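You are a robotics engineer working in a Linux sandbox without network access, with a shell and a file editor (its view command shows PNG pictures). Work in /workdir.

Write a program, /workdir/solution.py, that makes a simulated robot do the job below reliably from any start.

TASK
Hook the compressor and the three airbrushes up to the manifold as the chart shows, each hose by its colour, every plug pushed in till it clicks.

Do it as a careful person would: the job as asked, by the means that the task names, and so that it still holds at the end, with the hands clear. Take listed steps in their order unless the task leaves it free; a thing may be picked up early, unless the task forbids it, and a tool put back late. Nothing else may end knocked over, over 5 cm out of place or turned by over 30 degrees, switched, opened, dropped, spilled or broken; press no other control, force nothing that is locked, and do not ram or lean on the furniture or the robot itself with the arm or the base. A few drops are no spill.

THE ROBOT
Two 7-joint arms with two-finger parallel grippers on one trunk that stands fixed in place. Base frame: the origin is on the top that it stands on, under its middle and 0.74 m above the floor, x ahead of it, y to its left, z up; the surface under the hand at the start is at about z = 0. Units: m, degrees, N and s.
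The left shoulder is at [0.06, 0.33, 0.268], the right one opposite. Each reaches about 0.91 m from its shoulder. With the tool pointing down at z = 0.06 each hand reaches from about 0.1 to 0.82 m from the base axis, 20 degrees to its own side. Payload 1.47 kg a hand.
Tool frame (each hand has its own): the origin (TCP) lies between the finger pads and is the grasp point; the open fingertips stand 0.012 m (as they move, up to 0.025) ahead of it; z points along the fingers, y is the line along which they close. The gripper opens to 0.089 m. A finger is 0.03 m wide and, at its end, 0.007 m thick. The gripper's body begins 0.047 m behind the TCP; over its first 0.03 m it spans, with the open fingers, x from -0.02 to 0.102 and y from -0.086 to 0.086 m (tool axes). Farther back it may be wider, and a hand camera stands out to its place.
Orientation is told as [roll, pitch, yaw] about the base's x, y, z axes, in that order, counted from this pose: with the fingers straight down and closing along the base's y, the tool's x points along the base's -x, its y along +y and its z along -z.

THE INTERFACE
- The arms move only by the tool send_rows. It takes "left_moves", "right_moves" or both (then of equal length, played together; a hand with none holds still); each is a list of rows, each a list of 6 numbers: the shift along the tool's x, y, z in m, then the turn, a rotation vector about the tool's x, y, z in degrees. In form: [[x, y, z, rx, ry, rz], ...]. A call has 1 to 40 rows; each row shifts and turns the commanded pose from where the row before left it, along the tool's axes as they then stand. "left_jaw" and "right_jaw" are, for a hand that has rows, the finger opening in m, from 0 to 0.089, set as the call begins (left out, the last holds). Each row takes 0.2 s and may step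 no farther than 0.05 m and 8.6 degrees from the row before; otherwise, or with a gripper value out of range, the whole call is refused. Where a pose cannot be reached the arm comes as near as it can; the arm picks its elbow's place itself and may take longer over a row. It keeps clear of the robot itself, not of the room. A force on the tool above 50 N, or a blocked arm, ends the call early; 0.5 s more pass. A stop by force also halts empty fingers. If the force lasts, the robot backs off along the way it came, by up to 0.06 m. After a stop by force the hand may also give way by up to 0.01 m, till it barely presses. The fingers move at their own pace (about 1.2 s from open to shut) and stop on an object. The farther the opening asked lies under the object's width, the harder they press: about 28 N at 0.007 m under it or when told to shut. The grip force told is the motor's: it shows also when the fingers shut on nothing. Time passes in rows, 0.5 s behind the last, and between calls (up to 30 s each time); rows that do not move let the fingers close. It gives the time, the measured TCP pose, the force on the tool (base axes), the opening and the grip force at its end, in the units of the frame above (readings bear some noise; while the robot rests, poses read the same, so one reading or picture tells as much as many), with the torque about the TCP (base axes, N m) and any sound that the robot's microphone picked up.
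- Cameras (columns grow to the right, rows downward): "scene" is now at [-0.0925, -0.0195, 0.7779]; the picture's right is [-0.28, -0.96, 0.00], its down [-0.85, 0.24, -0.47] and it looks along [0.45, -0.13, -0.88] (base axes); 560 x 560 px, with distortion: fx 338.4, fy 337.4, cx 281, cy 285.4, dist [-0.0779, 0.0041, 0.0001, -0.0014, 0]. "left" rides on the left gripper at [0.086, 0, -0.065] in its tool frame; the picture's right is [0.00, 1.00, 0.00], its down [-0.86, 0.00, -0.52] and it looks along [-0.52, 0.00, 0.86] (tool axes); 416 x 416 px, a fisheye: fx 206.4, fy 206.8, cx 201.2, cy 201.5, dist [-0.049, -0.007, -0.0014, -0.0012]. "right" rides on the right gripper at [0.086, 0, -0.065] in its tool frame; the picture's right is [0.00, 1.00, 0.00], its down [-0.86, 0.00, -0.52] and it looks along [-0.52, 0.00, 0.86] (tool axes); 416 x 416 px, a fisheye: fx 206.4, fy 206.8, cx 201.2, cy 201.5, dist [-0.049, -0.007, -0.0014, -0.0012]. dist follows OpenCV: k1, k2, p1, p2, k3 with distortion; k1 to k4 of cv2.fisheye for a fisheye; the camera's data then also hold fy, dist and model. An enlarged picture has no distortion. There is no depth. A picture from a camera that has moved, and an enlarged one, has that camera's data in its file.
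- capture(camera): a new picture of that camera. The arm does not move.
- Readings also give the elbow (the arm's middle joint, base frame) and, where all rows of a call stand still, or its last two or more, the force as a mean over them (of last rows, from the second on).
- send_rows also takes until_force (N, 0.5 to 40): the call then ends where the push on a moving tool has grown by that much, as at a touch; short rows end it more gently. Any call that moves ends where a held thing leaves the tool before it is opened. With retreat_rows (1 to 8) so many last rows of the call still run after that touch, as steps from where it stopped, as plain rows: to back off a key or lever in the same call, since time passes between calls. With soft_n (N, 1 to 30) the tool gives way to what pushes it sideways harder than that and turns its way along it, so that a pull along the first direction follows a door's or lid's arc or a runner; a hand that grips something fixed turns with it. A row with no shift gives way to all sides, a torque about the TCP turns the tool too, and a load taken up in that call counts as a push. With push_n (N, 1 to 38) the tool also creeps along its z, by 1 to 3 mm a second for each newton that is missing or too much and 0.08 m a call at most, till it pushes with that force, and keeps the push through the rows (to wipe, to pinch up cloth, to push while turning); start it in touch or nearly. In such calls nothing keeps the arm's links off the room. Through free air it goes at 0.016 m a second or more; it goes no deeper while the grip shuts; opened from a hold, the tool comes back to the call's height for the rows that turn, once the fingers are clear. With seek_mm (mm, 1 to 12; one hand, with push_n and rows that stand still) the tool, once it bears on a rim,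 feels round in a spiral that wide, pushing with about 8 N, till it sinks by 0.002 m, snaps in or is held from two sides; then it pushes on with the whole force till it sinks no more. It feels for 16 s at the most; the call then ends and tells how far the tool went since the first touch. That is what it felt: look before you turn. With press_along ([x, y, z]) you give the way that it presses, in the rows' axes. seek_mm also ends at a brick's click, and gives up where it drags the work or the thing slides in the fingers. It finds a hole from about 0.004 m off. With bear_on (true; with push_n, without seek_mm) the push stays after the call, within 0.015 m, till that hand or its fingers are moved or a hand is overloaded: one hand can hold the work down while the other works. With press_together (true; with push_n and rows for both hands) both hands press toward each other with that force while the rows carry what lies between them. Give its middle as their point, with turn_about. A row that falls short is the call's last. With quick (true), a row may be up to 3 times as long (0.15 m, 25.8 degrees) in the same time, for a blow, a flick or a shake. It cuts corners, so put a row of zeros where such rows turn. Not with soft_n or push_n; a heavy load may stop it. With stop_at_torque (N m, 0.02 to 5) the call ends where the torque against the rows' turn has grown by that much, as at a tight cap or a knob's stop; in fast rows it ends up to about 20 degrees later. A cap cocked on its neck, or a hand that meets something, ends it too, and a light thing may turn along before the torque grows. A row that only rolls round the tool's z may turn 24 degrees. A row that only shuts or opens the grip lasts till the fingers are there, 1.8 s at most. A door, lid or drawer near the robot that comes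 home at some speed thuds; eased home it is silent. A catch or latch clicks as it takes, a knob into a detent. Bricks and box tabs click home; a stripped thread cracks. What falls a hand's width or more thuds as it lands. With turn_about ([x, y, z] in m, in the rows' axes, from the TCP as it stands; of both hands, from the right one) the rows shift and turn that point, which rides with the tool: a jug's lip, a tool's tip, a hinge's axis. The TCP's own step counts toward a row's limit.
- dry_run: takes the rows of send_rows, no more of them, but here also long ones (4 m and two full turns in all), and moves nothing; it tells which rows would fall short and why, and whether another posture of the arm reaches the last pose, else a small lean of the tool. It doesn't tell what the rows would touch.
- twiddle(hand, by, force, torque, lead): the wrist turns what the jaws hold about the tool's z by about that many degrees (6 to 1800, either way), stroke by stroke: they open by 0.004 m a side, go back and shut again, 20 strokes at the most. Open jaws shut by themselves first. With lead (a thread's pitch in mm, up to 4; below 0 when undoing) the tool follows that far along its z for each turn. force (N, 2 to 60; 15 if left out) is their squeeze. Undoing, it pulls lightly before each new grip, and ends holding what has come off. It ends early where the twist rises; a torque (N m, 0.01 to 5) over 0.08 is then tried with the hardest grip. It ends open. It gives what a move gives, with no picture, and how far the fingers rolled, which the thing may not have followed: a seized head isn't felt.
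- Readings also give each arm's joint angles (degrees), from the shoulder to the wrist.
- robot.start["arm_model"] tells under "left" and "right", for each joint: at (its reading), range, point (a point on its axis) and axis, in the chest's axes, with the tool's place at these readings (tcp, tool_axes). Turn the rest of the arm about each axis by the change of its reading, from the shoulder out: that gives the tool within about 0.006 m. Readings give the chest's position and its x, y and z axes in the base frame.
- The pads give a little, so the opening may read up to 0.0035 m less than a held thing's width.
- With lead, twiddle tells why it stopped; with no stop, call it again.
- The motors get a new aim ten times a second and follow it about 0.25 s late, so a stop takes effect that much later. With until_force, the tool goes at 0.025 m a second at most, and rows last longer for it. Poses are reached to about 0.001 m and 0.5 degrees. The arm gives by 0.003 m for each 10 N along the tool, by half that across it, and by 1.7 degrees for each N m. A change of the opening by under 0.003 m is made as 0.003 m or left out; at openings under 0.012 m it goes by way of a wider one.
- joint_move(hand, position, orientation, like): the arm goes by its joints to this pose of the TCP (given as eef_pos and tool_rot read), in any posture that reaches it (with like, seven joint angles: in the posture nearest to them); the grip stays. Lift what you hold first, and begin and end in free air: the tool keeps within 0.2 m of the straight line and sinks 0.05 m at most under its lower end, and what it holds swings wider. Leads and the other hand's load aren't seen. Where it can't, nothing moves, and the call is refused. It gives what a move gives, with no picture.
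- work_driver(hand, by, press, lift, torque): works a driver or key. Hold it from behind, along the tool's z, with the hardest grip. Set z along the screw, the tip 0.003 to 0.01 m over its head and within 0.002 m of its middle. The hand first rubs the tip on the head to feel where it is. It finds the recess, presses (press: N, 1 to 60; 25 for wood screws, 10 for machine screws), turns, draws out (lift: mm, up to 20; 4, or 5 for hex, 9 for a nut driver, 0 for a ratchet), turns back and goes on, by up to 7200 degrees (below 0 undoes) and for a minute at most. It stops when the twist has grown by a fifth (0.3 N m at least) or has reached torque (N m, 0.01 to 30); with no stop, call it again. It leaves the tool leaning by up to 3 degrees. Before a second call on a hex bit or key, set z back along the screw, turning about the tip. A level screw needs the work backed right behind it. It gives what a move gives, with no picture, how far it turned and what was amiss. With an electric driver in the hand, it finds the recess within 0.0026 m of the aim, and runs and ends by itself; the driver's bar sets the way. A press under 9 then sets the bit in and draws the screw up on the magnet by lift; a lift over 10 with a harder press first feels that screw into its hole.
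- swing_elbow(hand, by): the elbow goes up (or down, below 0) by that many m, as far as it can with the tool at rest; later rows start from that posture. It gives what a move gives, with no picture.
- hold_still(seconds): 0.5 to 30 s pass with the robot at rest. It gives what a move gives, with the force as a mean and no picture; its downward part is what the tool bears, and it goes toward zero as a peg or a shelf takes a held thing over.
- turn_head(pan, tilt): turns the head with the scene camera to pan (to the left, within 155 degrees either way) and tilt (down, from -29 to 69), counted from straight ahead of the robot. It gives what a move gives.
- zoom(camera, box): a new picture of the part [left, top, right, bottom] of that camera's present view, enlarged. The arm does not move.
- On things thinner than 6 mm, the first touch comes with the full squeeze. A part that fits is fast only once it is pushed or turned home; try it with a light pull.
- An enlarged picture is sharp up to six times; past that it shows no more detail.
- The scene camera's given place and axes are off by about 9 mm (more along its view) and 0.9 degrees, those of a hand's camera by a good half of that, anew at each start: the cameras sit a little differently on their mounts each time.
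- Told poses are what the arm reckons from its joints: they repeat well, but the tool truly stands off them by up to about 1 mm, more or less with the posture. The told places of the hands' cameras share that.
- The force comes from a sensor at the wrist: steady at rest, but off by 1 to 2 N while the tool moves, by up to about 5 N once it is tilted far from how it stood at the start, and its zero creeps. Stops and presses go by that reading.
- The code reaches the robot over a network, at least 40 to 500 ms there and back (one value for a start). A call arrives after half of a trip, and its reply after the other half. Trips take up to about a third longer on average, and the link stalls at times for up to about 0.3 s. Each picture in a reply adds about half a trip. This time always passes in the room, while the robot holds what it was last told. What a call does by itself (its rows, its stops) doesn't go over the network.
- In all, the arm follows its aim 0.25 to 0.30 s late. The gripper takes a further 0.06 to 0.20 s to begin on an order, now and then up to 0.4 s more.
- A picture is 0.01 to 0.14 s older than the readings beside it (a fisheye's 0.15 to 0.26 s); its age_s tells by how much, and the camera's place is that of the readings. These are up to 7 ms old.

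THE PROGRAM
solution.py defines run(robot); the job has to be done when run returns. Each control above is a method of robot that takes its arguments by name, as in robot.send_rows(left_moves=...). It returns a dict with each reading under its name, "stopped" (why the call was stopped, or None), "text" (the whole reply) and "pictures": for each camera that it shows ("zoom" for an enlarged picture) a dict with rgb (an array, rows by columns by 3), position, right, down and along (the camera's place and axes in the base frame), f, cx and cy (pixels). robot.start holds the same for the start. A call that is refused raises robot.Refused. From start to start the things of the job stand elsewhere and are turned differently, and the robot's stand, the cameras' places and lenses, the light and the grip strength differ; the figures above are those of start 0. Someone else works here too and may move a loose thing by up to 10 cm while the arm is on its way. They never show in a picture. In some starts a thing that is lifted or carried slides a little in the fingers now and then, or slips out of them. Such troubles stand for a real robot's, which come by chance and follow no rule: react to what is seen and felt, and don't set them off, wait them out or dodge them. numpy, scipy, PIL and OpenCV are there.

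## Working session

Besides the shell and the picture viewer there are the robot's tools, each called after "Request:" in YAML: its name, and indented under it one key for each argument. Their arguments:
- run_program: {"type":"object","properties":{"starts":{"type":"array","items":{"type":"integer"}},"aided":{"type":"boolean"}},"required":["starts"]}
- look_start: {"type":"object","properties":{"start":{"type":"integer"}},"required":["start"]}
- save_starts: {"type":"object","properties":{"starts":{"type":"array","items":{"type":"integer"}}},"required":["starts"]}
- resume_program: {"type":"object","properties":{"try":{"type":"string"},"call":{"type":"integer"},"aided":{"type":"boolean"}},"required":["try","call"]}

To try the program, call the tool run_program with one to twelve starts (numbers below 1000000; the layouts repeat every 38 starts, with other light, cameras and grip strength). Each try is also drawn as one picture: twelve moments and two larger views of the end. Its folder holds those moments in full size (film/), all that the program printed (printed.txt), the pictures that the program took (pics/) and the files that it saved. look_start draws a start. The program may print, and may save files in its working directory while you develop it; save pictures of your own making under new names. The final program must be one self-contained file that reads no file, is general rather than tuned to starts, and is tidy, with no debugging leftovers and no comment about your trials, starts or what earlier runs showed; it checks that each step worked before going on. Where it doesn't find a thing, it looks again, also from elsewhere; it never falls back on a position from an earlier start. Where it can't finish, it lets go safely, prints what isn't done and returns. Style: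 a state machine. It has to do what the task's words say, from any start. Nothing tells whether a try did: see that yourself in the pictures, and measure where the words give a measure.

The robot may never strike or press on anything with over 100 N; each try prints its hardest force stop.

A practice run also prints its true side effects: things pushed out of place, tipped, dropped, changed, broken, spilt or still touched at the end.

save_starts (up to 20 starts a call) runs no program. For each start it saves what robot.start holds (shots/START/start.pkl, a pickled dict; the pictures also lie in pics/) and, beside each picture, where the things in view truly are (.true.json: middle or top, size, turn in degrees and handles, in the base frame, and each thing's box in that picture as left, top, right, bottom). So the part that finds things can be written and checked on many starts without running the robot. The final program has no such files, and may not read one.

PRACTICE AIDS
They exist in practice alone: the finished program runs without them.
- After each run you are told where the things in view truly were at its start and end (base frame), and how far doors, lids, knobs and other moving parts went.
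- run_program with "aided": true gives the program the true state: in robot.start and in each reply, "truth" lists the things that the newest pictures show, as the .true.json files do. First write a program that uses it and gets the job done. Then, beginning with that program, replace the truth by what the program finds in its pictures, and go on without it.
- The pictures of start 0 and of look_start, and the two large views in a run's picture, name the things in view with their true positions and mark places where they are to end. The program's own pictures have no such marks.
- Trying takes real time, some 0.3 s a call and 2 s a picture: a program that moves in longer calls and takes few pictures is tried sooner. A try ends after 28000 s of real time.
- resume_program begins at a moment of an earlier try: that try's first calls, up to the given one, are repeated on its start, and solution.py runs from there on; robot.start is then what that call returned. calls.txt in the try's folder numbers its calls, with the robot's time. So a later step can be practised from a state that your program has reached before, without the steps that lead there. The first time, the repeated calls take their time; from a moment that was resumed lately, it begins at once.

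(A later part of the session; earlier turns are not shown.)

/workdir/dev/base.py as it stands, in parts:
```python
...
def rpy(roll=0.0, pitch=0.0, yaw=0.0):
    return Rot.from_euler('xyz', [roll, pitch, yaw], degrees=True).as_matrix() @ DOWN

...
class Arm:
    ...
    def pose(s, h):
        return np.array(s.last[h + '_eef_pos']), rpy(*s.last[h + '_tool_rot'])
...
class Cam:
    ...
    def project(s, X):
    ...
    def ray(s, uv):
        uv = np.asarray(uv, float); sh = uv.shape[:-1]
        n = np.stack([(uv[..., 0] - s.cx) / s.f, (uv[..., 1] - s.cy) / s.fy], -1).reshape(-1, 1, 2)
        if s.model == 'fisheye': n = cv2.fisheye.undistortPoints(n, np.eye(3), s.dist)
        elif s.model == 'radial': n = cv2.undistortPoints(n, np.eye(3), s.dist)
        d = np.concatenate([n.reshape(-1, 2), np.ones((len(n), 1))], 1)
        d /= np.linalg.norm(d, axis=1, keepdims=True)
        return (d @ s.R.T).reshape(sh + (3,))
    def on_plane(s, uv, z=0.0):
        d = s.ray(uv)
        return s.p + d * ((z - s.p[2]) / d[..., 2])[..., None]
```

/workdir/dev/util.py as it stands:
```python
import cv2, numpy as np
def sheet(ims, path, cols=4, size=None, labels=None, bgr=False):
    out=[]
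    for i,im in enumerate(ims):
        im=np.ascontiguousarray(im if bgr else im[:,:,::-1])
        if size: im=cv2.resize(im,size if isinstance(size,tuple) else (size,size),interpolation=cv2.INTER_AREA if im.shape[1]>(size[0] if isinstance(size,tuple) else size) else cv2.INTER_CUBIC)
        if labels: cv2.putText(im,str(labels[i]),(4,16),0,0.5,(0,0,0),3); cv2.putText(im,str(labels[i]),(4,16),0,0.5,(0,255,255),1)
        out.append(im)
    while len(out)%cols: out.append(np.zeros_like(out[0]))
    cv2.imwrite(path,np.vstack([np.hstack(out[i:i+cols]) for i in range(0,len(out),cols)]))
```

View /workdir/v/a.png

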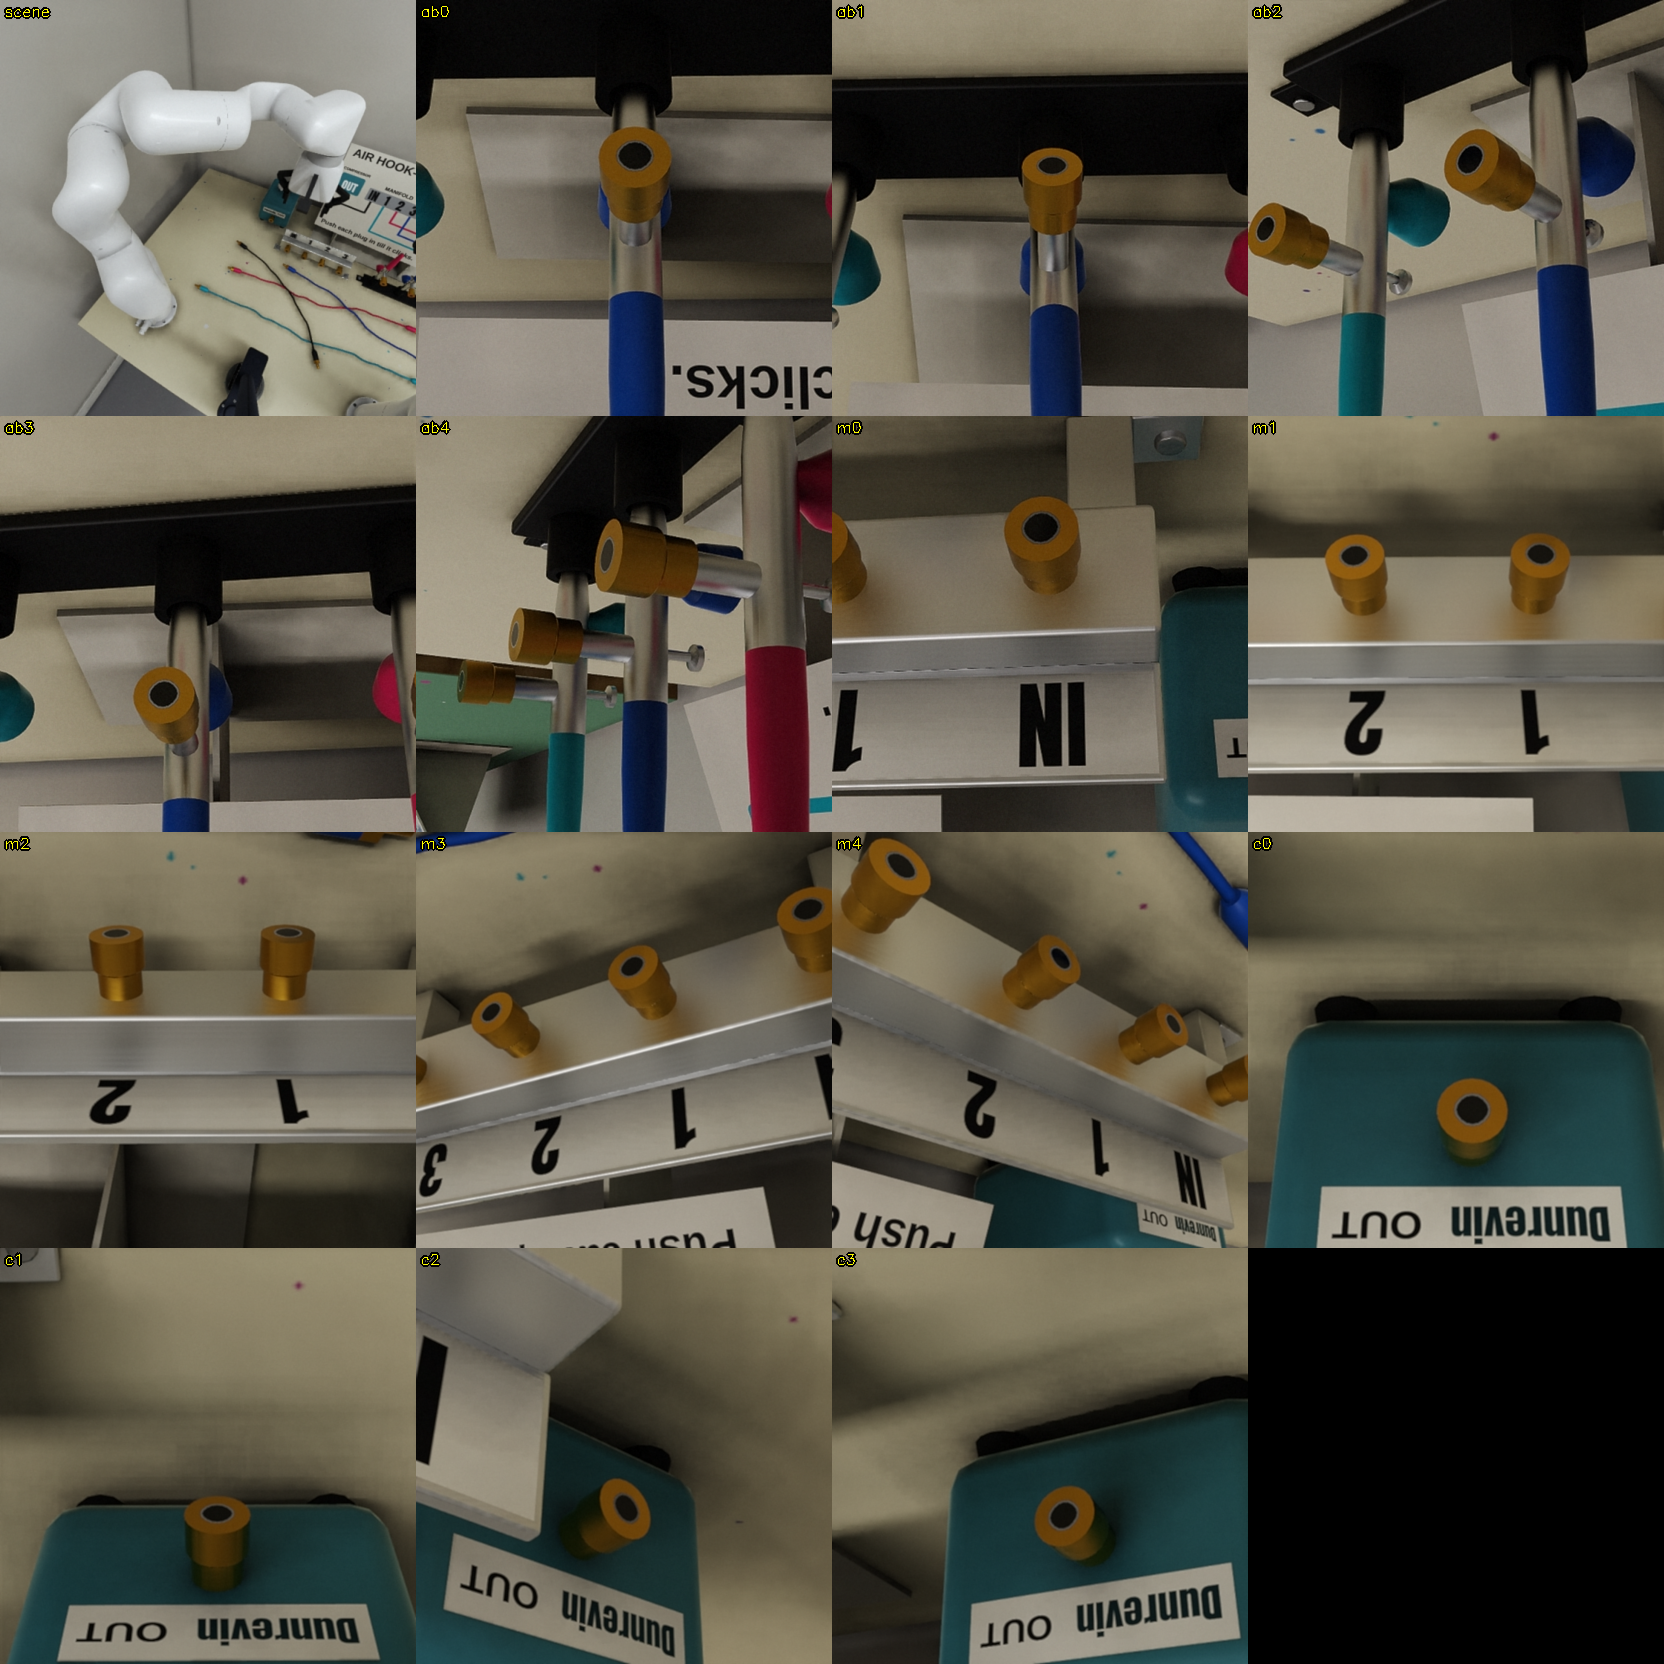

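```bash
cd /workdir; cat > dev/fit1.py <<'EOF'
import sys; sys.path.insert(0,'dev')
from base import *; from util import *; import pickle
from scipy.ndimage import map_coordinates, gaussian_filter
from scipy.optimize import least_squares
P=pickle.load(open('runs/004_start0/P.pkl','rb'))
def hole(im,c):
    f=im.astype(float); g=gaussian_filter(f[...,0]-f[...,2],0.7)
    c=np.array(c,float)
    for it in range(3):
        pts=[]
        for a in np.linspace(0,2*np.pi,48,endpoint=False):
            t=np.arange(0,32,0.25); u=c[0]+t*np.cos(a); v=c[1]+t*np.sin(a)
            p=map_coordinates(g,[v,u],order=1); lo=p[:6].mean(); hi=np.percentile(p,85)
            hi=p.max()
            k=np.argmax(p>(lo+hi)/2); 
            pts.append((u[k],v[k]))
        pts=np.array(pts,np.float32); e=cv2.fitEllipse(pts); c=np.array(e[0])
    return pts,e
S={'blue':{'ab0':(219,156),'ab1':(220,165),'ab2':(222,160),'ab3':(163,277),'ab4':(99,219)},
   'm1':{'m1':(292,138),'m2':(290,101),'m3':(216,135),'m4':(337,188)},
   'm2':{'m1':(106,139),'m2':(117,101),'m3':(74,179),'m4':(225,128)},
   'c':{'c0':(224,278),'c1':(217,266),'c2':(209,261),'c3':(232,267)}}
for n,vs in S.items():
    obs=[]
    for k,c in vs.items():
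        pts,e=hole(P[k]['rgb'],c); obs.append((Cam(P[k]),pts.astype(float),e))
    Am=np.zeros((3,3));b=np.zeros(3)
    for cam,pts,e in obs:
        d=cam.ray(np.array(e[0])); M=np.eye(3)-np.outer(d,d); Am+=M; b+=M@cam.p
    X=np.linalg.solve(Am,b)
    print(n,X.round(4),[ (cam.project(X)-e[0]).round(1) for cam,_,e in obs])
    def res(x):
        el,az,r=x; a=np.array([np.cos(el)*np.cos(az),np.cos(el)*np.sin(az),-np.sin(el)]); o=[]
        for cam,pts,e in obs:
            d=cam.ray(pts+cam.project(X)-e[0]); Y=cam.p+d*(((X-cam.p)@a)/(d@a))[:,None]
            o+=list((np.linalg.norm(Y-X,axis=1)-r)*1000)
        return o
    s=least_squares(res,[0,0,0.004],loss='soft_l1',f_scale=0.1); print('   el,az,r',np.degrees(s.x[:2]),s.x[2],np.std(s.fun))
cam=Cam(P['scene'])
print(cam.on_plane(np.array([[208,169],[79,323],[80,400]])*560/416))
EOF
python3 dev/fit1.py
```

```text
blue [ 0.4266 -0.3509  0.0876] [array([4.5, 0.5]), array([-1.3,  8.9]), array([ 0.8, -4.2]), array([-3.3,  0.8]), array([-5.3, -3.6])]
   el,az,r [0.24348752 1.77922858] 0.004734123055071248 0.1048594213223144
m1 [ 0.4268 -0.0229  0.0602] [array([-0.9,  0.4]), array([ 0.2, -2.7]), array([ 0.5, -2.1]), array([-2.1,  2.7])]
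   el,az,r [ 0.73996445 -0.32439763] 0.004752697703587217 0.11862106144520781
m2 [ 0.4273 -0.082   0.0601] [array([-0.6,  0. ]), array([-1.1, -2.2]), array([ 0.6, -2.4]), array([-1.9,  3.9])]
   el,az,r [-1.07449466 -0.02979322] 0.00481317980086319 0.10562460531999839
c [0.5272 0.1333 0.0593] [array([ 0.5, -0.2]), array([-0.6, -5.2]), array([-4. ,  6.7]), array([ 0.6, -3. ])]
   el,az,r [-0.41775958 -0.04962748] 0.004826222810273552 0.07195569652179927
[[ 0.72573885  0.51471224  0.        ]
 [-0.09724128  0.49813227  0.        ]
 [-0.24151614  0.34467328  0.        ]]
```

```bash
cd /workdir; cat >> dev/base.py <<'EOF'

CAMP = np.array([0.086, 0, -0.065]); CAMA = np.array([-0.5175, 0, 0.8557])
def brief(r, h):
    keep = []
    for l in r['text'].split('\n'):
        k = l.split(':')[0]
        if k.startswith(('left_', 'right_')):
            if k.startswith(h): keep.append(l.replace(h + '_', '').replace(' ', ''))
        elif not k.startswith(('chest', 'head pan', 'left joints allow', 'right joints allow', 'clock', 'stops so far', 'hardest')): keep.append(l)
    return ' | '.join(keep)
def aim(robot, h, X, half, A):
    p, R = A.pose(h)
    c = dict(A.robot.start['pictures'][h]); p0, R0 = np.array(robot.start[h + '_eef_pos']), rpy(*robot.start[h + '_tool_rot'])
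    cam = Cam(c); cam.p = p + R @ R0.T @ (cam.p - p0); cam.R = R @ R0.T @ cam.R
    u, v = cam.project(np.array(X))
    z = robot.zoom(camera=h, box=[int(u - half), int(v - half), int(u + half), int(v + half)])
    return dict(z['pictures']['zoom'], pos=A.last[h + '_eef_pos'], rot=A.last[h + '_tool_rot'], truth=z.get('truth'), width=A.last[h + '_width'])
EOF
cat > dev/explore3.py <<'EOF'
import pickle
def run(robot):
    A = Arm(robot); P = {}
    h = 'left'
    def go(way, tag, hand=None, **kw):
        r = A.go(hand or h, way, **kw); print(tag, brief(r, hand or h)); return r
    c = np.array([0.395, 0.005, 0.007]); yaw = 81.0
    d = np.array([math.cos(math.radians(yaw)), math.sin(math.radians(yaw)), 0])
    R = rpy(0, 0, yaw); g = c - 0.007 * d
    go([((g[0], g[1], 0.2), R), ((g[0], g[1], 0.09), R)], 'above', jaw=0.035)
    P['above'] = aim(robot, h, c, 60, A)
    go([((g[0], g[1], 0.04), R)], 'low')
    P['low'] = aim(robot, h, c, 60, A)
    go([((g[0], g[1], 0.015), R)], 'touch', until_force=4, step=0.005)
    p, _ = A.pose(h)
    go([(p + [0, 0, 0.003], R)], 'up')
    go([(p + [0, 0, 0.003], R)], 'shut', jaw=0.0, hold=6)
    P['shut'] = aim(robot, h, c, 60, A)
    go([(p + [0, 0, 0.06], R)], 'lift', step=0.02)
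    p, R = A.pose(h)
    P['lift'] = aim(robot, h, p + R @ [-0.007, 0, 0.017], 60, A)
    S = np.array([0.427, -0.142, 0.06]); R = rpy()
    go([(S + [-0.075, 0, 0.017], R)], 'front', step=0.02)
    p, R = A.pose(h)
    P['front'] = aim(robot, h, p + R @ [-0.02, 0, 0.017], 70, A)
    P['frontS'] = aim(robot, h, S, 35, A)
    P['full'] = robot.capture(camera=h)['pictures'][h]
    P['scene'] = robot.zoom(camera='scene', box=[130, 150, 450, 400])['pictures']['zoom']
    go([((0.3, -0.3, 0.2), rpy(0, -20, 0))], 'r', hand='right')
    P['side'] = aim(robot, 'right', p + [0.02, 0, -0.01], 40, A)
    go([(S + [-0.042, 0, 0.017], R)], 'near', step=0.02)
    P['near'] = aim(robot, h, S + [-0.01, 0, 0], 50, A)
    P['side2'] = aim(robot, 'right', S, 35, A)
    pickle.dump(P, open('P.pkl', 'wb'))
    go([(S + [-0.01, 0, 0.017], R)], 'touch', step=0.004, until_force=4)
    P['touch'] = aim(robot, h, S + [-0.01, 0, 0], 50, A)
    r = robot.send_rows(left_moves=[[0] * 6] * 10, push_n=30, seek_mm=4, press_along=[-1, 0, 0]); A.last = r
    print('seek', brief(r, h))
    P['seek'] = aim(robot, h, S + [-0.01, 0, 0], 50, A)
    P['side3'] = aim(robot, 'right', S, 35, A)
    pickle.dump(P, open('P.pkl', 'wb'))
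EOF
cat dev/base.py dev/explore3.py > solution.py
```

```text
(no output)
```

Request:
run_program:
  starts: [0]
  aided: true

```text
start 0: the program ran to its end; ended at 36 s after 25 calls; force stops 1, the hardest at 63 N; side effects: none; picture: runs/005_start0/film.png
truly, at the start (base frame, m): black airbrush hose middle [0.306, -0.003, 0.006]; black hose plug middle [0.404, 0.192, 0.007], turned -17.0 degrees; black hose plug middle [0.151, -0.157, 0.008], turned -64.0 degrees; pink airbrush hose middle [0.333, -0.123, 0.004]; pink hose plug middle [0.299, 0.171, 0.007], turned 7.0 degrees; pink hose plug middle [0.369, -0.417, 0.007], turned 2.0 degrees; blue airbrush hose middle [0.327, -0.283, 0.005]; blue hose plug middle [0.395, 0.005, 0.007], turned -9.0 degrees; blue hose plug middle [0.291, -0.575, 0.007], turned 6.0 degrees; teal airbrush hose middle [0.202, -0.104, 0.003]; teal hose plug middle [0.185, 0.239, 0.007], turned 3.0 degrees; teal hose plug middle [0.219, -0.447, 0.007], turned 3.0 degrees; pink airbrush middle [0.468, -0.27, 0.103], turned -90.0 degrees; blue airbrush middle [0.468, -0.355, 0.103], turned -90.0 degrees; hook-up chart middle [0.608, -0.23, 0.188], turned -93.0 degrees; teal airbrush middle [0.468, -0.44, 0.103], turned -90.0 degrees
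truly, at the end (base frame, m): black airbrush hose middle [0.306, -0.003, 0.006]; black hose plug middle [0.404, 0.192, 0.007], turned -17.0 degrees; black hose plug middle [0.151, -0.157, 0.008], turned -64.0 degrees; pink airbrush hose middle [0.333, -0.123, 0.004]; pink hose plug middle [0.299, 0.171, 0.007], turned 7.0 degrees; pink hose plug middle [0.369, -0.417, 0.007], turned 2.0 degrees; blue airbrush hose middle [0.327, -0.283, 0.005]; blue hose plug middle [0.395, 0.005, 0.007], turned -9.0 degrees; blue hose plug middle [0.291, -0.575, 0.007], turned 6.0 degrees; teal airbrush hose middle [0.202, -0.104, 0.003]; teal hose plug middle [0.185, 0.239, 0.007], turned 3.0 degrees; teal hose plug middle [0.219, -0.447, 0.007], turned 3.0 degrees; pink airbrush middle [0.468, -0.27, 0.103], turned -90.0 degrees; blue airbrush middle [0.468, -0.355, 0.103], turned -90.0 degrees; hook-up chart middle [0.608, -0.23, 0.188], turned -93.0 degrees; teal airbrush middle [0.468, -0.44, 0.103], turned -90.0 degrees
128.0,-6.7,34.6,-49.6] | elbow:[0.172,0.247,0.531] | stopped in row 2 (left hand): the force on the tool changed by as much as was asked; the commanded pose now lies on the row's line, as far along as the tool got
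up eef_pos:[0.395,-0.0017,0.0491] | tool_rot:[0.2,0.0,80.9] | force:[0.0,0.1,-0.3] | torque:[-0.01,0.01,0.0] | width:0.0343 | grasp_force:0.2 | jointangles:[31.8,17.6,12.8,127.9,-6.5,35.2,-49.8] | elbow:[0.1709,0.2479,0.532]
shut eef_pos:[0.3948,-0.0017,0.0475] | tool_rot:[0.2,0.0,80.9] | force:[-0.1,0.1,-0.1] | meanforce:[-0.09,0.08,-0.09] | torque:[-0.02,-0.02,0.0] | width:0.0 | grasp_force:22.0 | jointangles:[31.8,17.8,12.8,127.9,-6.5,35.0,-49.7] | elbow:[0.1709,0.247,0.5309]
lift eef_pos:[0.3943,-0.0021,0.1057] | tool_rot:[-0.3,0.1,81.4] | force:[-0.1,0.3,-0.2] | torque:[-0.05,-0.02,0.01] | width:0.0 | grasp_force:22.4 | jointangles:[30.9,10.3,14.2,126.6,-3.8,43.2,-51.0] | elbow:[0.141,0.2659,0.547]
front eef_pos:[0.3518,-0.142,0.0766] | tool_rot:[0.3,0.0,-0.2] | force:[-0.2,0.3,-0.4] | torque:[-0.05,-0.02,0.01] | width:0.0 | grasp_force:23.0 | jointangles:[33.6,30.0,27.7,106.5,-18.3,48.2,-109.6] | elbow:[0.2019,0.2061,0.499]
r eef_pos:[0.3006,-0.3,0.1992] | tool_rot:[-0.1,-20.3,-0.1] | force:[-0.1,0.0,0.0] | torque:[0.0,-0.02,0.01] | width:0.0889 | grasp_force:0.1 | jointangles:[49.8,-84.5,-33.1,171.9,-47.7,77.3,-133.0] | elbow:[-0.1029,-0.568,0.3399]
near eef_pos:[0.3852,-0.142,0.0769] | tool_rot:[0.2,0.0,0.0] | force:[-0.3,-0.1,0.0] | torque:[0.01,-0.05,0.0] | width:0.0 | grasp_force:22.5 | jointangles:[32.3,33.0,26.8,101.6,-18.8,50.1,-112.4] | elbow:[0.215,0.2039,0.4879]
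STOP stopped in row 8 (left hand): the force on the tool changed by as much as was asked; the commanded pose now lies on the row's line, as far along as the tool got
touch eef_pos:[0.4102,-0.1422,0.0767] | tool_rot:[0.3,0.0,-0.5] | force:[-0.8,0.1,0.1] | torque:[-0.01,0.03,0.01] | width:0.0 | grasp_force:22.9 | jointangles:[31.5,35.5,26.2,97.3,-19.2,51.9,-114.9] | elbow:[0.226,0.201,0.4791] | stopped in row 8 (left hand): the force on the tool changed by as much as was asked; the commanded pose now lies on the row's line, as far along as the tool got
seek eef_pos:[0.4103,-0.1433,0.0739] | tool_rot:[1.2,0.4,-0.9] | force:[-8.4,-1.8,2.3] | meanforce:[-7.92,-0.99,2.08] | torque:[-0.03,0.08,0.01] | width:0.0 | grasp_force:22.9 | jointangles:[31.9,36.7,26.3,95.8,-19.8,53.4,-115.0] | elbow:[0.228,0.1979,0.475] | the left tool went since the first touch: [0.0, -0.0011, -0.0026]
```

```bash
cd /workdir; head -6 runs/005_start0/printed.txt | cut -c1-600; python3 -c "
import sys; sys.path.insert(0,'dev')
from util import *; import pickle
P=pickle.load(open('runs/005_start0/P.pkl','rb'))
K=['above','low','shut','full','side','side2']
sheet([P[k]['rgb'] for k in K],'v/a.png',3,416,K)
"
```

```text
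above eef_pos:[0.3936,-0.0018,0.0899] | tool_rot:[0.1,0.1,80.9] | force:[-0.2,-0.2,-0.7] | torque:[0.02,-0.02,0.01] | width:0.0343 | grasp_force:0.0 | jointangles:[31.5,12.1,13.5,127.1,-4.1,41.2,-51.3] | elbow:[0.1491,0.261,0.544]
STOP stopped in row 2 (left hand): the force on the tool passed its limit at 63 N (the readings are from after the stop); the commanded pose is now the measured one
low eef_pos:[0.3943,-0.002,0.0451] | tool_rot:[0.1,0.0,80.8] | force:[0.0,0.2,-0.2] | torque:[-0.02,0.0,0.0] | width:0.0343 | grasp_force:0.0 | jointangles:[32.0,18.0,12.7,128.0,-6.7,34.6,-49.6] | elbow:[0.172,0.2461,0.531] | stopped in row 2 (left hand): the force on the tool passed its limit at 63 N (the readings are from after the stop); the commanded pose is now the measured one
STOP stopped in row 2 (left hand): the force on the tool changed by as much as was asked; the commanded pose now lies on the row's line, as far along as the tool got
touch eef_pos:[0.3951,-0.0017,0.0454] | tool_rot:[0.1,0.1,80.9] | force:[-0.2,0.3,0.8] | torque:[-0.05,-0.02,0.0] | width:0.0343 | grasp_force:0.0 | jointangles:[31.9,18.0,12.7,128.0,-6.7,34.6,-49.6] | elbow:[0.172,0.247,0.531] | stopped in row 2 (left hand): the force on the tool changed by as much as was asked; the commanded pose now lies on the row's line, as far along as the tool got
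up eef_pos:[0.395,-0.0017,0.0491] | tool_rot:[0.2,0.0,80.9] | force:[0.0,0.1,-0.3] | torque:[-0.01,0.01,0.0] | width:0.0343 | grasp_force:0.2 | jointangles:[31.8,17.6,12.8,127.9,-6.5,35.2,-49.8] | elbow:[0.1709,0.2479,0.532]
```

View /workdir/v/a.png

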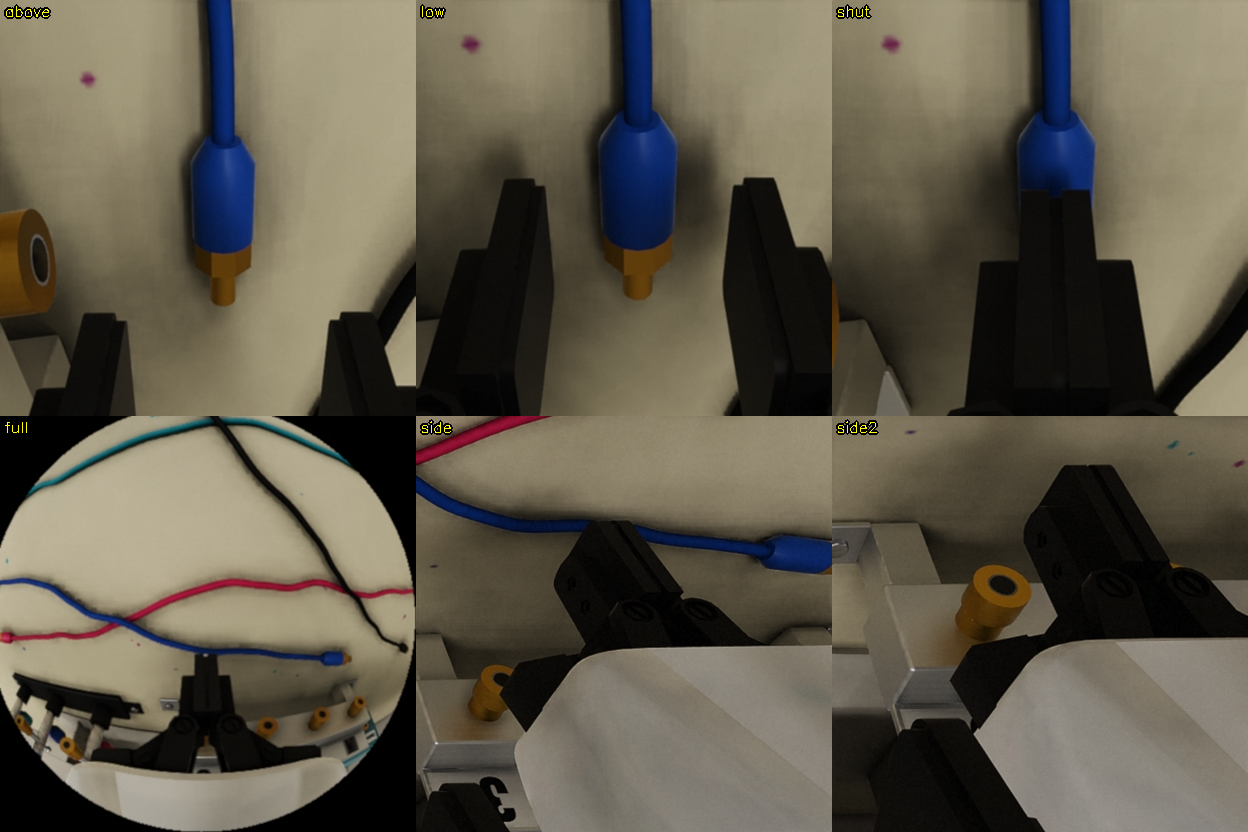

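```bash
cd /workdir; cat > dev/explore4.py <<'EOF'
import pickle
def run(robot):
    A = Arm(robot); P = {}
    def go(h, way, tag, **kw):
        r = A.go(h, way, **kw); print(tag, brief(r, h).replace('the commanded pose now lies on the row\'s line, as far along as the tool got','').replace('the force on the tool changed by as much as was asked', 'touch')); return r
    def job(n, h, c, yaw, S):
        c = np.array(c); S = np.array(S)
        d = np.array([math.cos(math.radians(yaw)), math.sin(math.radians(yaw)), 0])
        R = rpy(0, 0, yaw); g = c - 0.007 * d
        go(h, [((g[0], g[1], 0.2), R), ((g[0], g[1], 0.09), R)], 'above', jaw=0.03)
        P[n + 'above'] = aim(robot, h, c, 45, A)
        go(h, [((g[0], g[1], 0.045), R)], 'low')
        go(h, [((g[0], g[1], 0.015), R)], 'touch', until_force=4, step=0.002)
        p, _ = A.pose(h)
        go(h, [(p + [0, 0, 0.001], R)], 'up')
        go(h, [(p + [0, 0, 0.001], R)], 'shut', jaw=0.0, hold=6)
        P[n + 'shut'] = aim(robot, h, c, 60, A)
        go(h, [(p + [0, 0, 0.06], R)], 'lift', step=0.02)
        p, R = A.pose(h)
        P[n + 'lift'] = aim(robot, h, p + R @ [-0.007, 0, 0.017], 60, A)
        R = rpy()
        go(h, [(S + [-0.075, 0, 0.019], R)], 'front', step=0.02)
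        p, R = A.pose(h)
        P[n + 'front'] = aim(robot, h, p + R @ [-0.02, 0, 0.017], 70, A)
        P[n + 'frontS'] = aim(robot, h, S, 35, A)
        P[n + 'scene'] = robot.zoom(camera='scene', box=[130, 150, 450, 400])['pictures']['zoom']
        R = rpy()
        go(h, [(S + [-0.038, 0, 0.019], R)], 'near', step=0.02)
        P[n + 'near'] = aim(robot, h, S + [-0.01, 0, 0], 50, A)
        go(h, [(S + [-0.015, 0, 0.019], R)], 'touch', step=0.001, until_force=3)
        P[n + 'touch'] = aim(robot, h, S + [-0.01, 0, 0], 50, A)
        r = robot.send_rows(**{h + '_moves': [[0] * 6] * 10}, push_n=30, seek_mm=3, press_along=[-1, 0, 0]); A.last = r
        print('seek', brief(r, h))
        P[n + 'seek'] = aim(robot, h, S + [-0.01, 0, 0], 50, A)
        p, R = A.pose(h)
        go(h, [(p + [-0.008, 0, 0], R)], 'pull', step=0.001, until_force=3)
        p, R = A.pose(h)
        go(h, [(p, R)], 'open', jaw=0.03, hold=3)
        P[n + 'open'] = aim(robot, h, S + [-0.01, 0, 0], 50, A)
        go(h, [(p + [0, 0, 0.04], R), (p + [-0.05, 0, 0.15], R)], 'away')
        P[n + 'scene2'] = robot.zoom(camera='scene', box=[130, 150, 450, 400])['pictures']['zoom']
        pickle.dump(P, open('P.pkl', 'wb'))
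    job('a', 'left', (0.299, 0.171, 0.007), 97, (0.425, -0.085, 0.06))
    go('left', [((0.3, 0.2, 0.25), rpy(0, 0, 45))], 'park')
    job('b', 'right', (0.291, -0.575, 0.007), -84, (0.425, -0.355, 0.09))
    go('right', [((0.3, -0.4, 0.25), rpy(0, 0, -45))], 'park')
    job('c', 'left', (0.404, 0.192, 0.007), 73, (0.526, 0.13, 0.06))
EOF
cat dev/base.py dev/explore4.py > solution.py
```

```text
(no output)
```

Request:
run_program:
  starts: [0]
  aided: true

```text
start 0: the program ran to its end; ended at 101 s after 74 calls; force stops 0; side effects: none; picture: runs/006_start0/film.png
truly, at the start (base frame, m): black airbrush hose middle [0.306, -0.003, 0.006]; black hose plug middle [0.404, 0.192, 0.007], turned -17.0 degrees; black hose plug middle [0.151, -0.157, 0.008], turned -64.0 degrees; pink airbrush hose middle [0.333, -0.123, 0.004]; pink hose plug middle [0.299, 0.171, 0.007], turned 7.0 degrees; pink hose plug middle [0.369, -0.417, 0.007], turned 2.0 degrees; blue airbrush hose middle [0.327, -0.283, 0.005]; blue hose plug middle [0.395, 0.005, 0.007], turned -9.0 degrees; blue hose plug middle [0.291, -0.575, 0.007], turned 6.0 degrees; teal airbrush hose middle [0.202, -0.104, 0.003]; teal hose plug middle [0.185, 0.239, 0.007], turned 3.0 degrees; teal hose plug middle [0.219, -0.447, 0.007], turned 3.0 degrees; pink airbrush middle [0.468, -0.27, 0.103], turned -90.0 degrees; blue airbrush middle [0.468, -0.355, 0.103], turned -90.0 degrees; hook-up chart middle [0.608, -0.23, 0.188], turned -93.0 degrees; teal airbrush middle [0.468, -0.44, 0.103], turned -90.0 degrees
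truly, at the end (base frame, m): black airbrush hose middle [0.375, 0.025, 0.021]; black hose plug middle [0.554, 0.131, 0.055], turned -93.0 degrees; black hose plug middle [0.238, -0.146, 0.013], turned -32.0 degrees; pink airbrush hose middle [0.299, -0.236, 0.013]; pink hose plug middle [0.409, -0.084, 0.055], turned -90.0 degrees; pink hose plug middle [0.404, -0.481, 0.007], turned 31.0 degrees; blue airbrush hose middle [0.293, -0.189, 0.03]; blue hose plug middle [0.416, 0.034, 0.008], turned -49.0 degrees; blue hose plug middle [0.41, -0.355, 0.093], turned 91.0 degrees; teal airbrush hose middle [0.208, -0.104, 0.003]; teal hose plug middle [0.185, 0.239, 0.007], turned 3.0 degrees; teal hose plug middle [0.219, -0.446, 0.007], turned 3.0 degrees; bench compressor middle [0.664, 0.13, 0.061], turned -90.0 degrees; teal airbrush middle [0.468, -0.44, 0.103], turned -90.0 degrees; blue airbrush middle [0.468, -0.355, 0.103], turned -90.0 degrees; pink airbrush middle [0.468, -0.27, 0.103], turned -90.0 degrees
f_pos:[0.4005,0.1845,0.0865] | tool_rot:[-0.1,-0.1,73.0] | force:[-0.1,-0.1,-0.8] | torque:[-0.01,0.01,-0.01] | width:0.0148 | grasp_force:27.7 | jointangles:[0.7,-4.9,22.7,148.4,3.1,36.1,-86.1] | elbow:[0.0831,0.3091,0.564]
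front eef_pos:[0.4507,0.1295,0.078] | tool_rot:[-0.2,-0.2,-0.3] | force:[-0.1,-0.1,-0.2] | torque:[-0.03,0.0,0.02] | width:0.0148 | grasp_force:28.5 | jointangles:[2.0,9.0,25.0,134.6,-6.2,37.2,-148.6] | elbow:[0.1519,0.305,0.55]
near eef_pos:[0.489,0.1312,0.079] | tool_rot:[0.0,0.2,-0.2] | force:[-0.3,0.2,-0.3] | torque:[-0.07,-0.02,0.01] | width:0.0148 | grasp_force:27.8 | jointangles:[1.7,14.7,23.4,126.8,-8.8,40.2,-148.9] | elbow:[0.1798,0.3061,0.5391]
STOP stopped in row 15 (left hand): the force on the tool changed by as much as was asked; the commanded pose now lies on the row's line, as far along as the tool got
touch eef_pos:[0.5006,0.1302,0.0793] | tool_rot:[-0.1,0.2,0.4] | force:[-0.8,-0.2,-0.5] | torque:[-0.06,0.02,0.04] | width:0.0148 | grasp_force:27.8 | jointangles:[1.9,16.5,23.0,124.3,-9.5,41.0,-148.4] | elbow:[0.1889,0.3051,0.5349] | stopped in row 15 (left hand): touch; 
seek eef_pos:[0.5567,0.13,0.0745] | tool_rot:[1.5,7.8,-0.4] | force:[-1.8,-0.1,0.0] | meanforce:[-13.79,0.32,1.49] | torque:[-0.01,-0.07,0.02] | width:0.0148 | grasp_force:28.1 | jointangles:[2.6,30.5,21.7,103.0,-11.1,56.7,-151.5] | elbow:[0.25,0.3021,0.496] | the left tool went since the first touch: [0.0558, 0.0002, -0.0036] | stopped in row 10 (left hand): it sank and bears again, or is held from two sides; the commanded pose is now the measured one
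STOP stopped in row 4 (left hand): the force on the tool changed by as much as was asked; the commanded pose now lies on the row's line, as far along as the tool got
pull eef_pos:[0.5566,0.13,0.0745] | tool_rot:[1.5,7.6,-0.4] | force:[-0.8,0.0,0.1] | torque:[-0.03,-0.17,0.01] | width:0.0148 | grasp_force:27.7 | jointangles:[2.5,30.3,21.7,103.3,-11.2,56.4,-151.4] | elbow:[0.249,0.3019,0.4958] | stopped in row 4 (left hand): touch; 
open eef_pos:[0.5567,0.13,0.0744] | tool_rot:[1.6,8.1,-0.3] | force:[-0.1,0.1,0.2] | meanforce:[-0.22,0.1,0.16] | torque:[-0.01,0.01,0.0] | width:0.0296 | grasp_force:0.0 | jointangles:[2.6,30.7,21.6,102.6,-11.1,57.2,-151.4] | elbow:[0.2509,0.302,0.4949]
away eef_pos:[0.5057,0.1307,0.2237] | tool_rot:[1.5,7.5,-0.3] | force:[0.3,0.3,-0.1] | torque:[-0.04,0.07,0.01] | width:0.0296 | grasp_force:0.1 | jointangles:[-0.7,10.6,26.0,104.6,-2.9,73.3,-154.1] | elbow:[0.161,0.3081,0.547]
```

```bash
cd /workdir; grep -v "^STOP" runs/006_start0/printed.txt | sed 's/ | jointangles[^|]*| elbow:[^|]*//; s/eef_pos://; s/tool_rot://' | cut -c1-330; python3 -c "
import sys; sys.path.insert(0,'dev')
from util import *; import pickle
P=pickle.load(open('runs/006_start0/P.pkl','rb'))
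K=[n+k for n in 'abc' for k in ['front','near','seek','open','scene2'] if n+k in P]
sheet([P[k]['rgb'] for k in K],'v/a.png',5,340,K)
"
```

```text
above [0.2998,0.1645,0.0894] | [0.1,-0.1,97.0] | force:[-0.1,0.1,-0.2] | torque:[-0.03,-0.02,0.0] | width:0.0296 | grasp_force:0.0
low [0.2999,0.1638,0.0451] | [0.1,-0.1,96.9] | force:[-0.1,0.5,-0.2] | torque:[-0.07,0.0,0.0] | width:0.0296 | grasp_force:0.1
touch [0.3006,0.1632,0.0253] | [-0.1,0.0,96.9] | force:[0.1,0.2,0.6] | torque:[-0.03,0.01,0.01] | width:0.0296 | grasp_force:0.0| stopped in row 12 (left hand): touch; 
up [0.3003,0.1632,0.0264] | [-0.1,0.0,96.9] | force:[-0.1,0.3,-0.1] | torque:[-0.05,-0.02,0.01] | width:0.0296 | grasp_force:0.1
shut [0.3003,0.1633,0.0263] | [-0.1,0.0,96.9] | force:[-0.2,0.4,-0.1] | meanforce:[-0.13,0.35,-0.09] | torque:[-0.05,-0.02,0.0] | width:0.0148 | grasp_force:27.8
lift [0.3005,0.1633,0.0855] | [0.2,0.4,97.4] | force:[0.1,-0.4,-0.6] | torque:[0.03,0.03,0.0] | width:0.0148 | grasp_force:27.9
front [0.3496,-0.0853,0.0781] | [0.3,-0.1,0.0] | force:[0.0,0.3,-0.5] | torque:[0.01,-0.03,-0.02] | width:0.0148 | grasp_force:27.9
near [0.3877,-0.0846,0.0794] | [-0.2,0.0,0.0] | force:[-0.2,0.2,-0.8] | torque:[-0.01,-0.01,0.01] | width:0.0148 | grasp_force:27.9
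touch [0.3926,-0.0839,0.0787] | [-0.2,0.0,-0.1] | force:[-0.9,0.2,-0.7] | torque:[-0.01,-0.01,-0.01] | width:0.0148 | grasp_force:28.2| stopped in row 9 (left hand): touch; 
seek [0.4032,-0.0852,0.0754] | [0.4,4.2,-0.5] | force:[-0.9,0.1,-0.8] | meanforce:[-9.82,1.09,0.67] | torque:[-0.03,-0.04,0.01] | width:0.0148 | grasp_force:27.9| the left tool went since the first touch: [0.0108, -0.0007, -0.0029] | stopped in row 10 (left hand): it sank and bears again, or is held from two sides; the commanded
pull [0.4032,-0.0852,0.0753] | [0.4,4.0,-0.5] | force:[-0.3,0.1,-0.3] | torque:[-0.03,-0.15,0.02] | width:0.0148 | grasp_force:28.2| stopped in row 4 (left hand): touch; 
open [0.4031,-0.0853,0.0752] | [0.4,4.0,-0.5] | force:[-0.1,0.1,-0.1] | meanforce:[-0.04,0.11,-0.13] | torque:[-0.01,0.0,0.0] | width:0.0296 | grasp_force:0.0
away [0.3533,-0.085,0.2266] | [0.3,4.0,-0.5] | force:[0.3,0.4,-0.2] | torque:[-0.06,0.07,0.01] | width:0.0296 | grasp_force:0.1
park [0.2996,0.2002,0.2499] | [0.2,0.3,44.8] | force:[0.1,0.0,-0.5] | torque:[0.0,0.02,0.0] | width:0.0296 | grasp_force:0.1
above [0.2894,-0.5677,0.0896] | [-0.1,0.0,-84.1] | force:[-0.3,-0.3,0.2] | torque:[0.05,-0.04,0.01] | width:0.0296 | grasp_force:0.0
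low [0.2907,-0.5681,0.0448] | [-0.1,0.1,-84.1] | force:[-0.4,-0.2,0.2] | torque:[0.02,-0.06,0.01] | width:0.0296 | grasp_force:0.1
touch [0.291,-0.5685,0.0251] | [0.0,0.0,-84.1] | force:[-0.2,-0.1,0.4] | torque:[0.04,-0.03,0.0] | width:0.0296 | grasp_force:0.1| stopped in row 12 (right hand): touch; 
up [0.2912,-0.5685,0.0258] | [-0.1,0.0,-84.1] | force:[-0.1,-0.1,0.0] | torque:[0.0,-0.02,0.0] | width:0.0296 | grasp_force:0.0
shut [0.2912,-0.5685,0.0258] | [0.4,-0.2,-83.6] | force:[-0.1,0.0,0.1] | meanforce:[-0.17,-0.05,-0.02] | torque:[-0.02,-0.03,0.0] | width:0.0148 | grasp_force:28.0
lift [0.2907,-0.5682,0.0857] | [0.0,0.0,-84.1] | force:[-0.1,0.0,-0.5] | torque:[-0.01,-0.02,0.0] | width:0.0148 | grasp_force:28.0
front [0.3497,-0.3553,0.1088] | [0.2,0.1,0.2] | force:[-0.3,-0.4,-0.5] | torque:[0.03,-0.06,0.0] | width:0.0148 | grasp_force:27.6
near [0.3875,-0.3557,0.1088] | [0.1,0.0,0.1] | force:[0.2,0.0,0.1] | torque:[-0.03,0.01,-0.01] | width:0.0148 | grasp_force:28.1
touch [0.3942,-0.3551,0.1085] | [0.1,-0.2,0.0] | force:[-1.2,-0.4,-0.2] | torque:[0.0,-0.07,-0.01] | width:0.0148 | grasp_force:28.1| stopped in row 11 (right hand): touch; 
seek [0.4055,-0.3548,0.1128] | [0.6,3.6,-0.2] | force:[-1.5,-0.5,-0.2] | meanforce:[-10.61,-0.11,1.71] | torque:[0.0,-0.11,0.0] | width:0.0148 | grasp_force:27.7| the right tool went since the first touch: [0.011, -0.0002, 0.005] | stopped in row 10 (right hand): it sank and bears again, or is held from two sides; the commanded 
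pull [0.4054,-0.3547,0.1127] | [0.6,3.4,-0.3] | force:[-1.0,-0.5,0.1] | torque:[-0.01,-0.23,-0.04] | width:0.0148 | grasp_force:28.1| stopped in row 4 (right hand): touch; 
open [0.4054,-0.3548,0.1127] | [0.6,3.4,-0.3] | force:[-0.4,0.2,-0.1] | meanforce:[-0.51,0.05,-0.03] | torque:[-0.04,-0.05,0.0] | width:0.0296 | grasp_force:0.0
away [0.3556,-0.3543,0.263] | [0.7,3.3,-0.3] | force:[-0.2,-0.1,-0.3] | torque:[0.03,-0.03,0.0] | width:0.0296 | grasp_force:0.2
park [0.3003,-0.4,0.2504] | [-0.1,0.2,-44.8] | force:[-0.3,0.0,-0.1] | torque:[-0.02,-0.04,-0.01] | width:0.0296 | grasp_force:0.0
above [0.4026,0.1855,0.0899] | [0.0,-0.1,73.1] | force:[-0.2,0.1,0.0] | torque:[-0.02,-0.02,0.0] | width:0.0296 | grasp_force:0.0
low [0.4018,0.1847,0.0453] | [0.0,-0.1,73.1] | force:[0.1,0.2,-0.2] | torque:[-0.04,0.02,-0.01] | width:0.0296 | grasp_force:0.1
touch [0.4012,0.1852,0.0256] | [-0.1,-0.1,73.0] | force:[0.0,0.2,0.4] | torque:[-0.02,0.03,0.0] | width:0.0296 | grasp_force:0.0| stopped in row 13 (left hand): touch; 
up [0.4014,0.1855,0.0263] | [-0.1,0.4,73.0] | force:[0.2,0.1,-0.1] | torque:[-0.01,0.04,0.0] | width:0.0296 | grasp_force:0.0
shut [0.4014,0.1854,0.0262] | [0.4,-0.1,73.0] | force:[0.0,0.0,0.0] | meanforce:[0.01,0.0,0.13] | torque:[-0.03,0.02,0.0] | width:0.0148 | grasp_force:27.9
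lift [0.4005,0.1845,0.0865] | [-0.1,-0.1,73.0] | force:[-0.1,-0.1,-0.8] | torque:[-0.01,0.01,-0.01] | width:0.0148 | grasp_force:27.7
front [0.4507,0.1295,0.078] | [-0.2,-0.2,-0.3] | force:[-0.1,-0.1,-0.2] | torque:[-0.03,0.0,0.02] | width:0.0148 | grasp_force:28.5
near [0.489,0.1312,0.079] | [0.0,0.2,-0.2] | force:[-0.3,0.2,-0.3] | torque:[-0.07,-0.02,0.01] | width:0.0148 | grasp_force:27.8
touch [0.5006,0.1302,0.0793] | [-0.1,0.2,0.4] | force:[-0.8,-0.2,-0.5] | torque:[-0.06,0.02,0.04] | width:0.0148 | grasp_force:27.8| stopped in row 15 (left hand): touch; 
seek [0.5567,0.13,0.0745] | [1.5,7.8,-0.4] | force:[-1.8,-0.1,0.0] | meanforce:[-13.79,0.32,1.49] | torque:[-0.01,-0.07,0.02] | width:0.0148 | grasp_force:28.1| the left tool went since the first touch: [0.0558, 0.0002, -0.0036] | stopped in row 10 (left hand): it sank and bears again, or is held from two sides; the commanded po
pull [0.5566,0.13,0.0745] | [1.5,7.6,-0.4] | force:[-0.8,0.0,0.1] | torque:[-0.03,-0.17,0.01] | width:0.0148 | grasp_force:27.7| stopped in row 4 (left hand): touch; 
open [0.5567,0.13,0.0744] | [1.6,8.1,-0.3] | force:[-0.1,0.1,0.2] | meanforce:[-0.22,0.1,0.16] | torque:[-0.01,0.01,0.0] | width:0.0296 | grasp_force:0.0
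away [0.5057,0.1307,0.2237] | [1.5,7.5,-0.3] | force:[0.3,0.3,-0.1] | torque:[-0.04,0.07,0.01] | width:0.0296 | grasp_force:0.1
```

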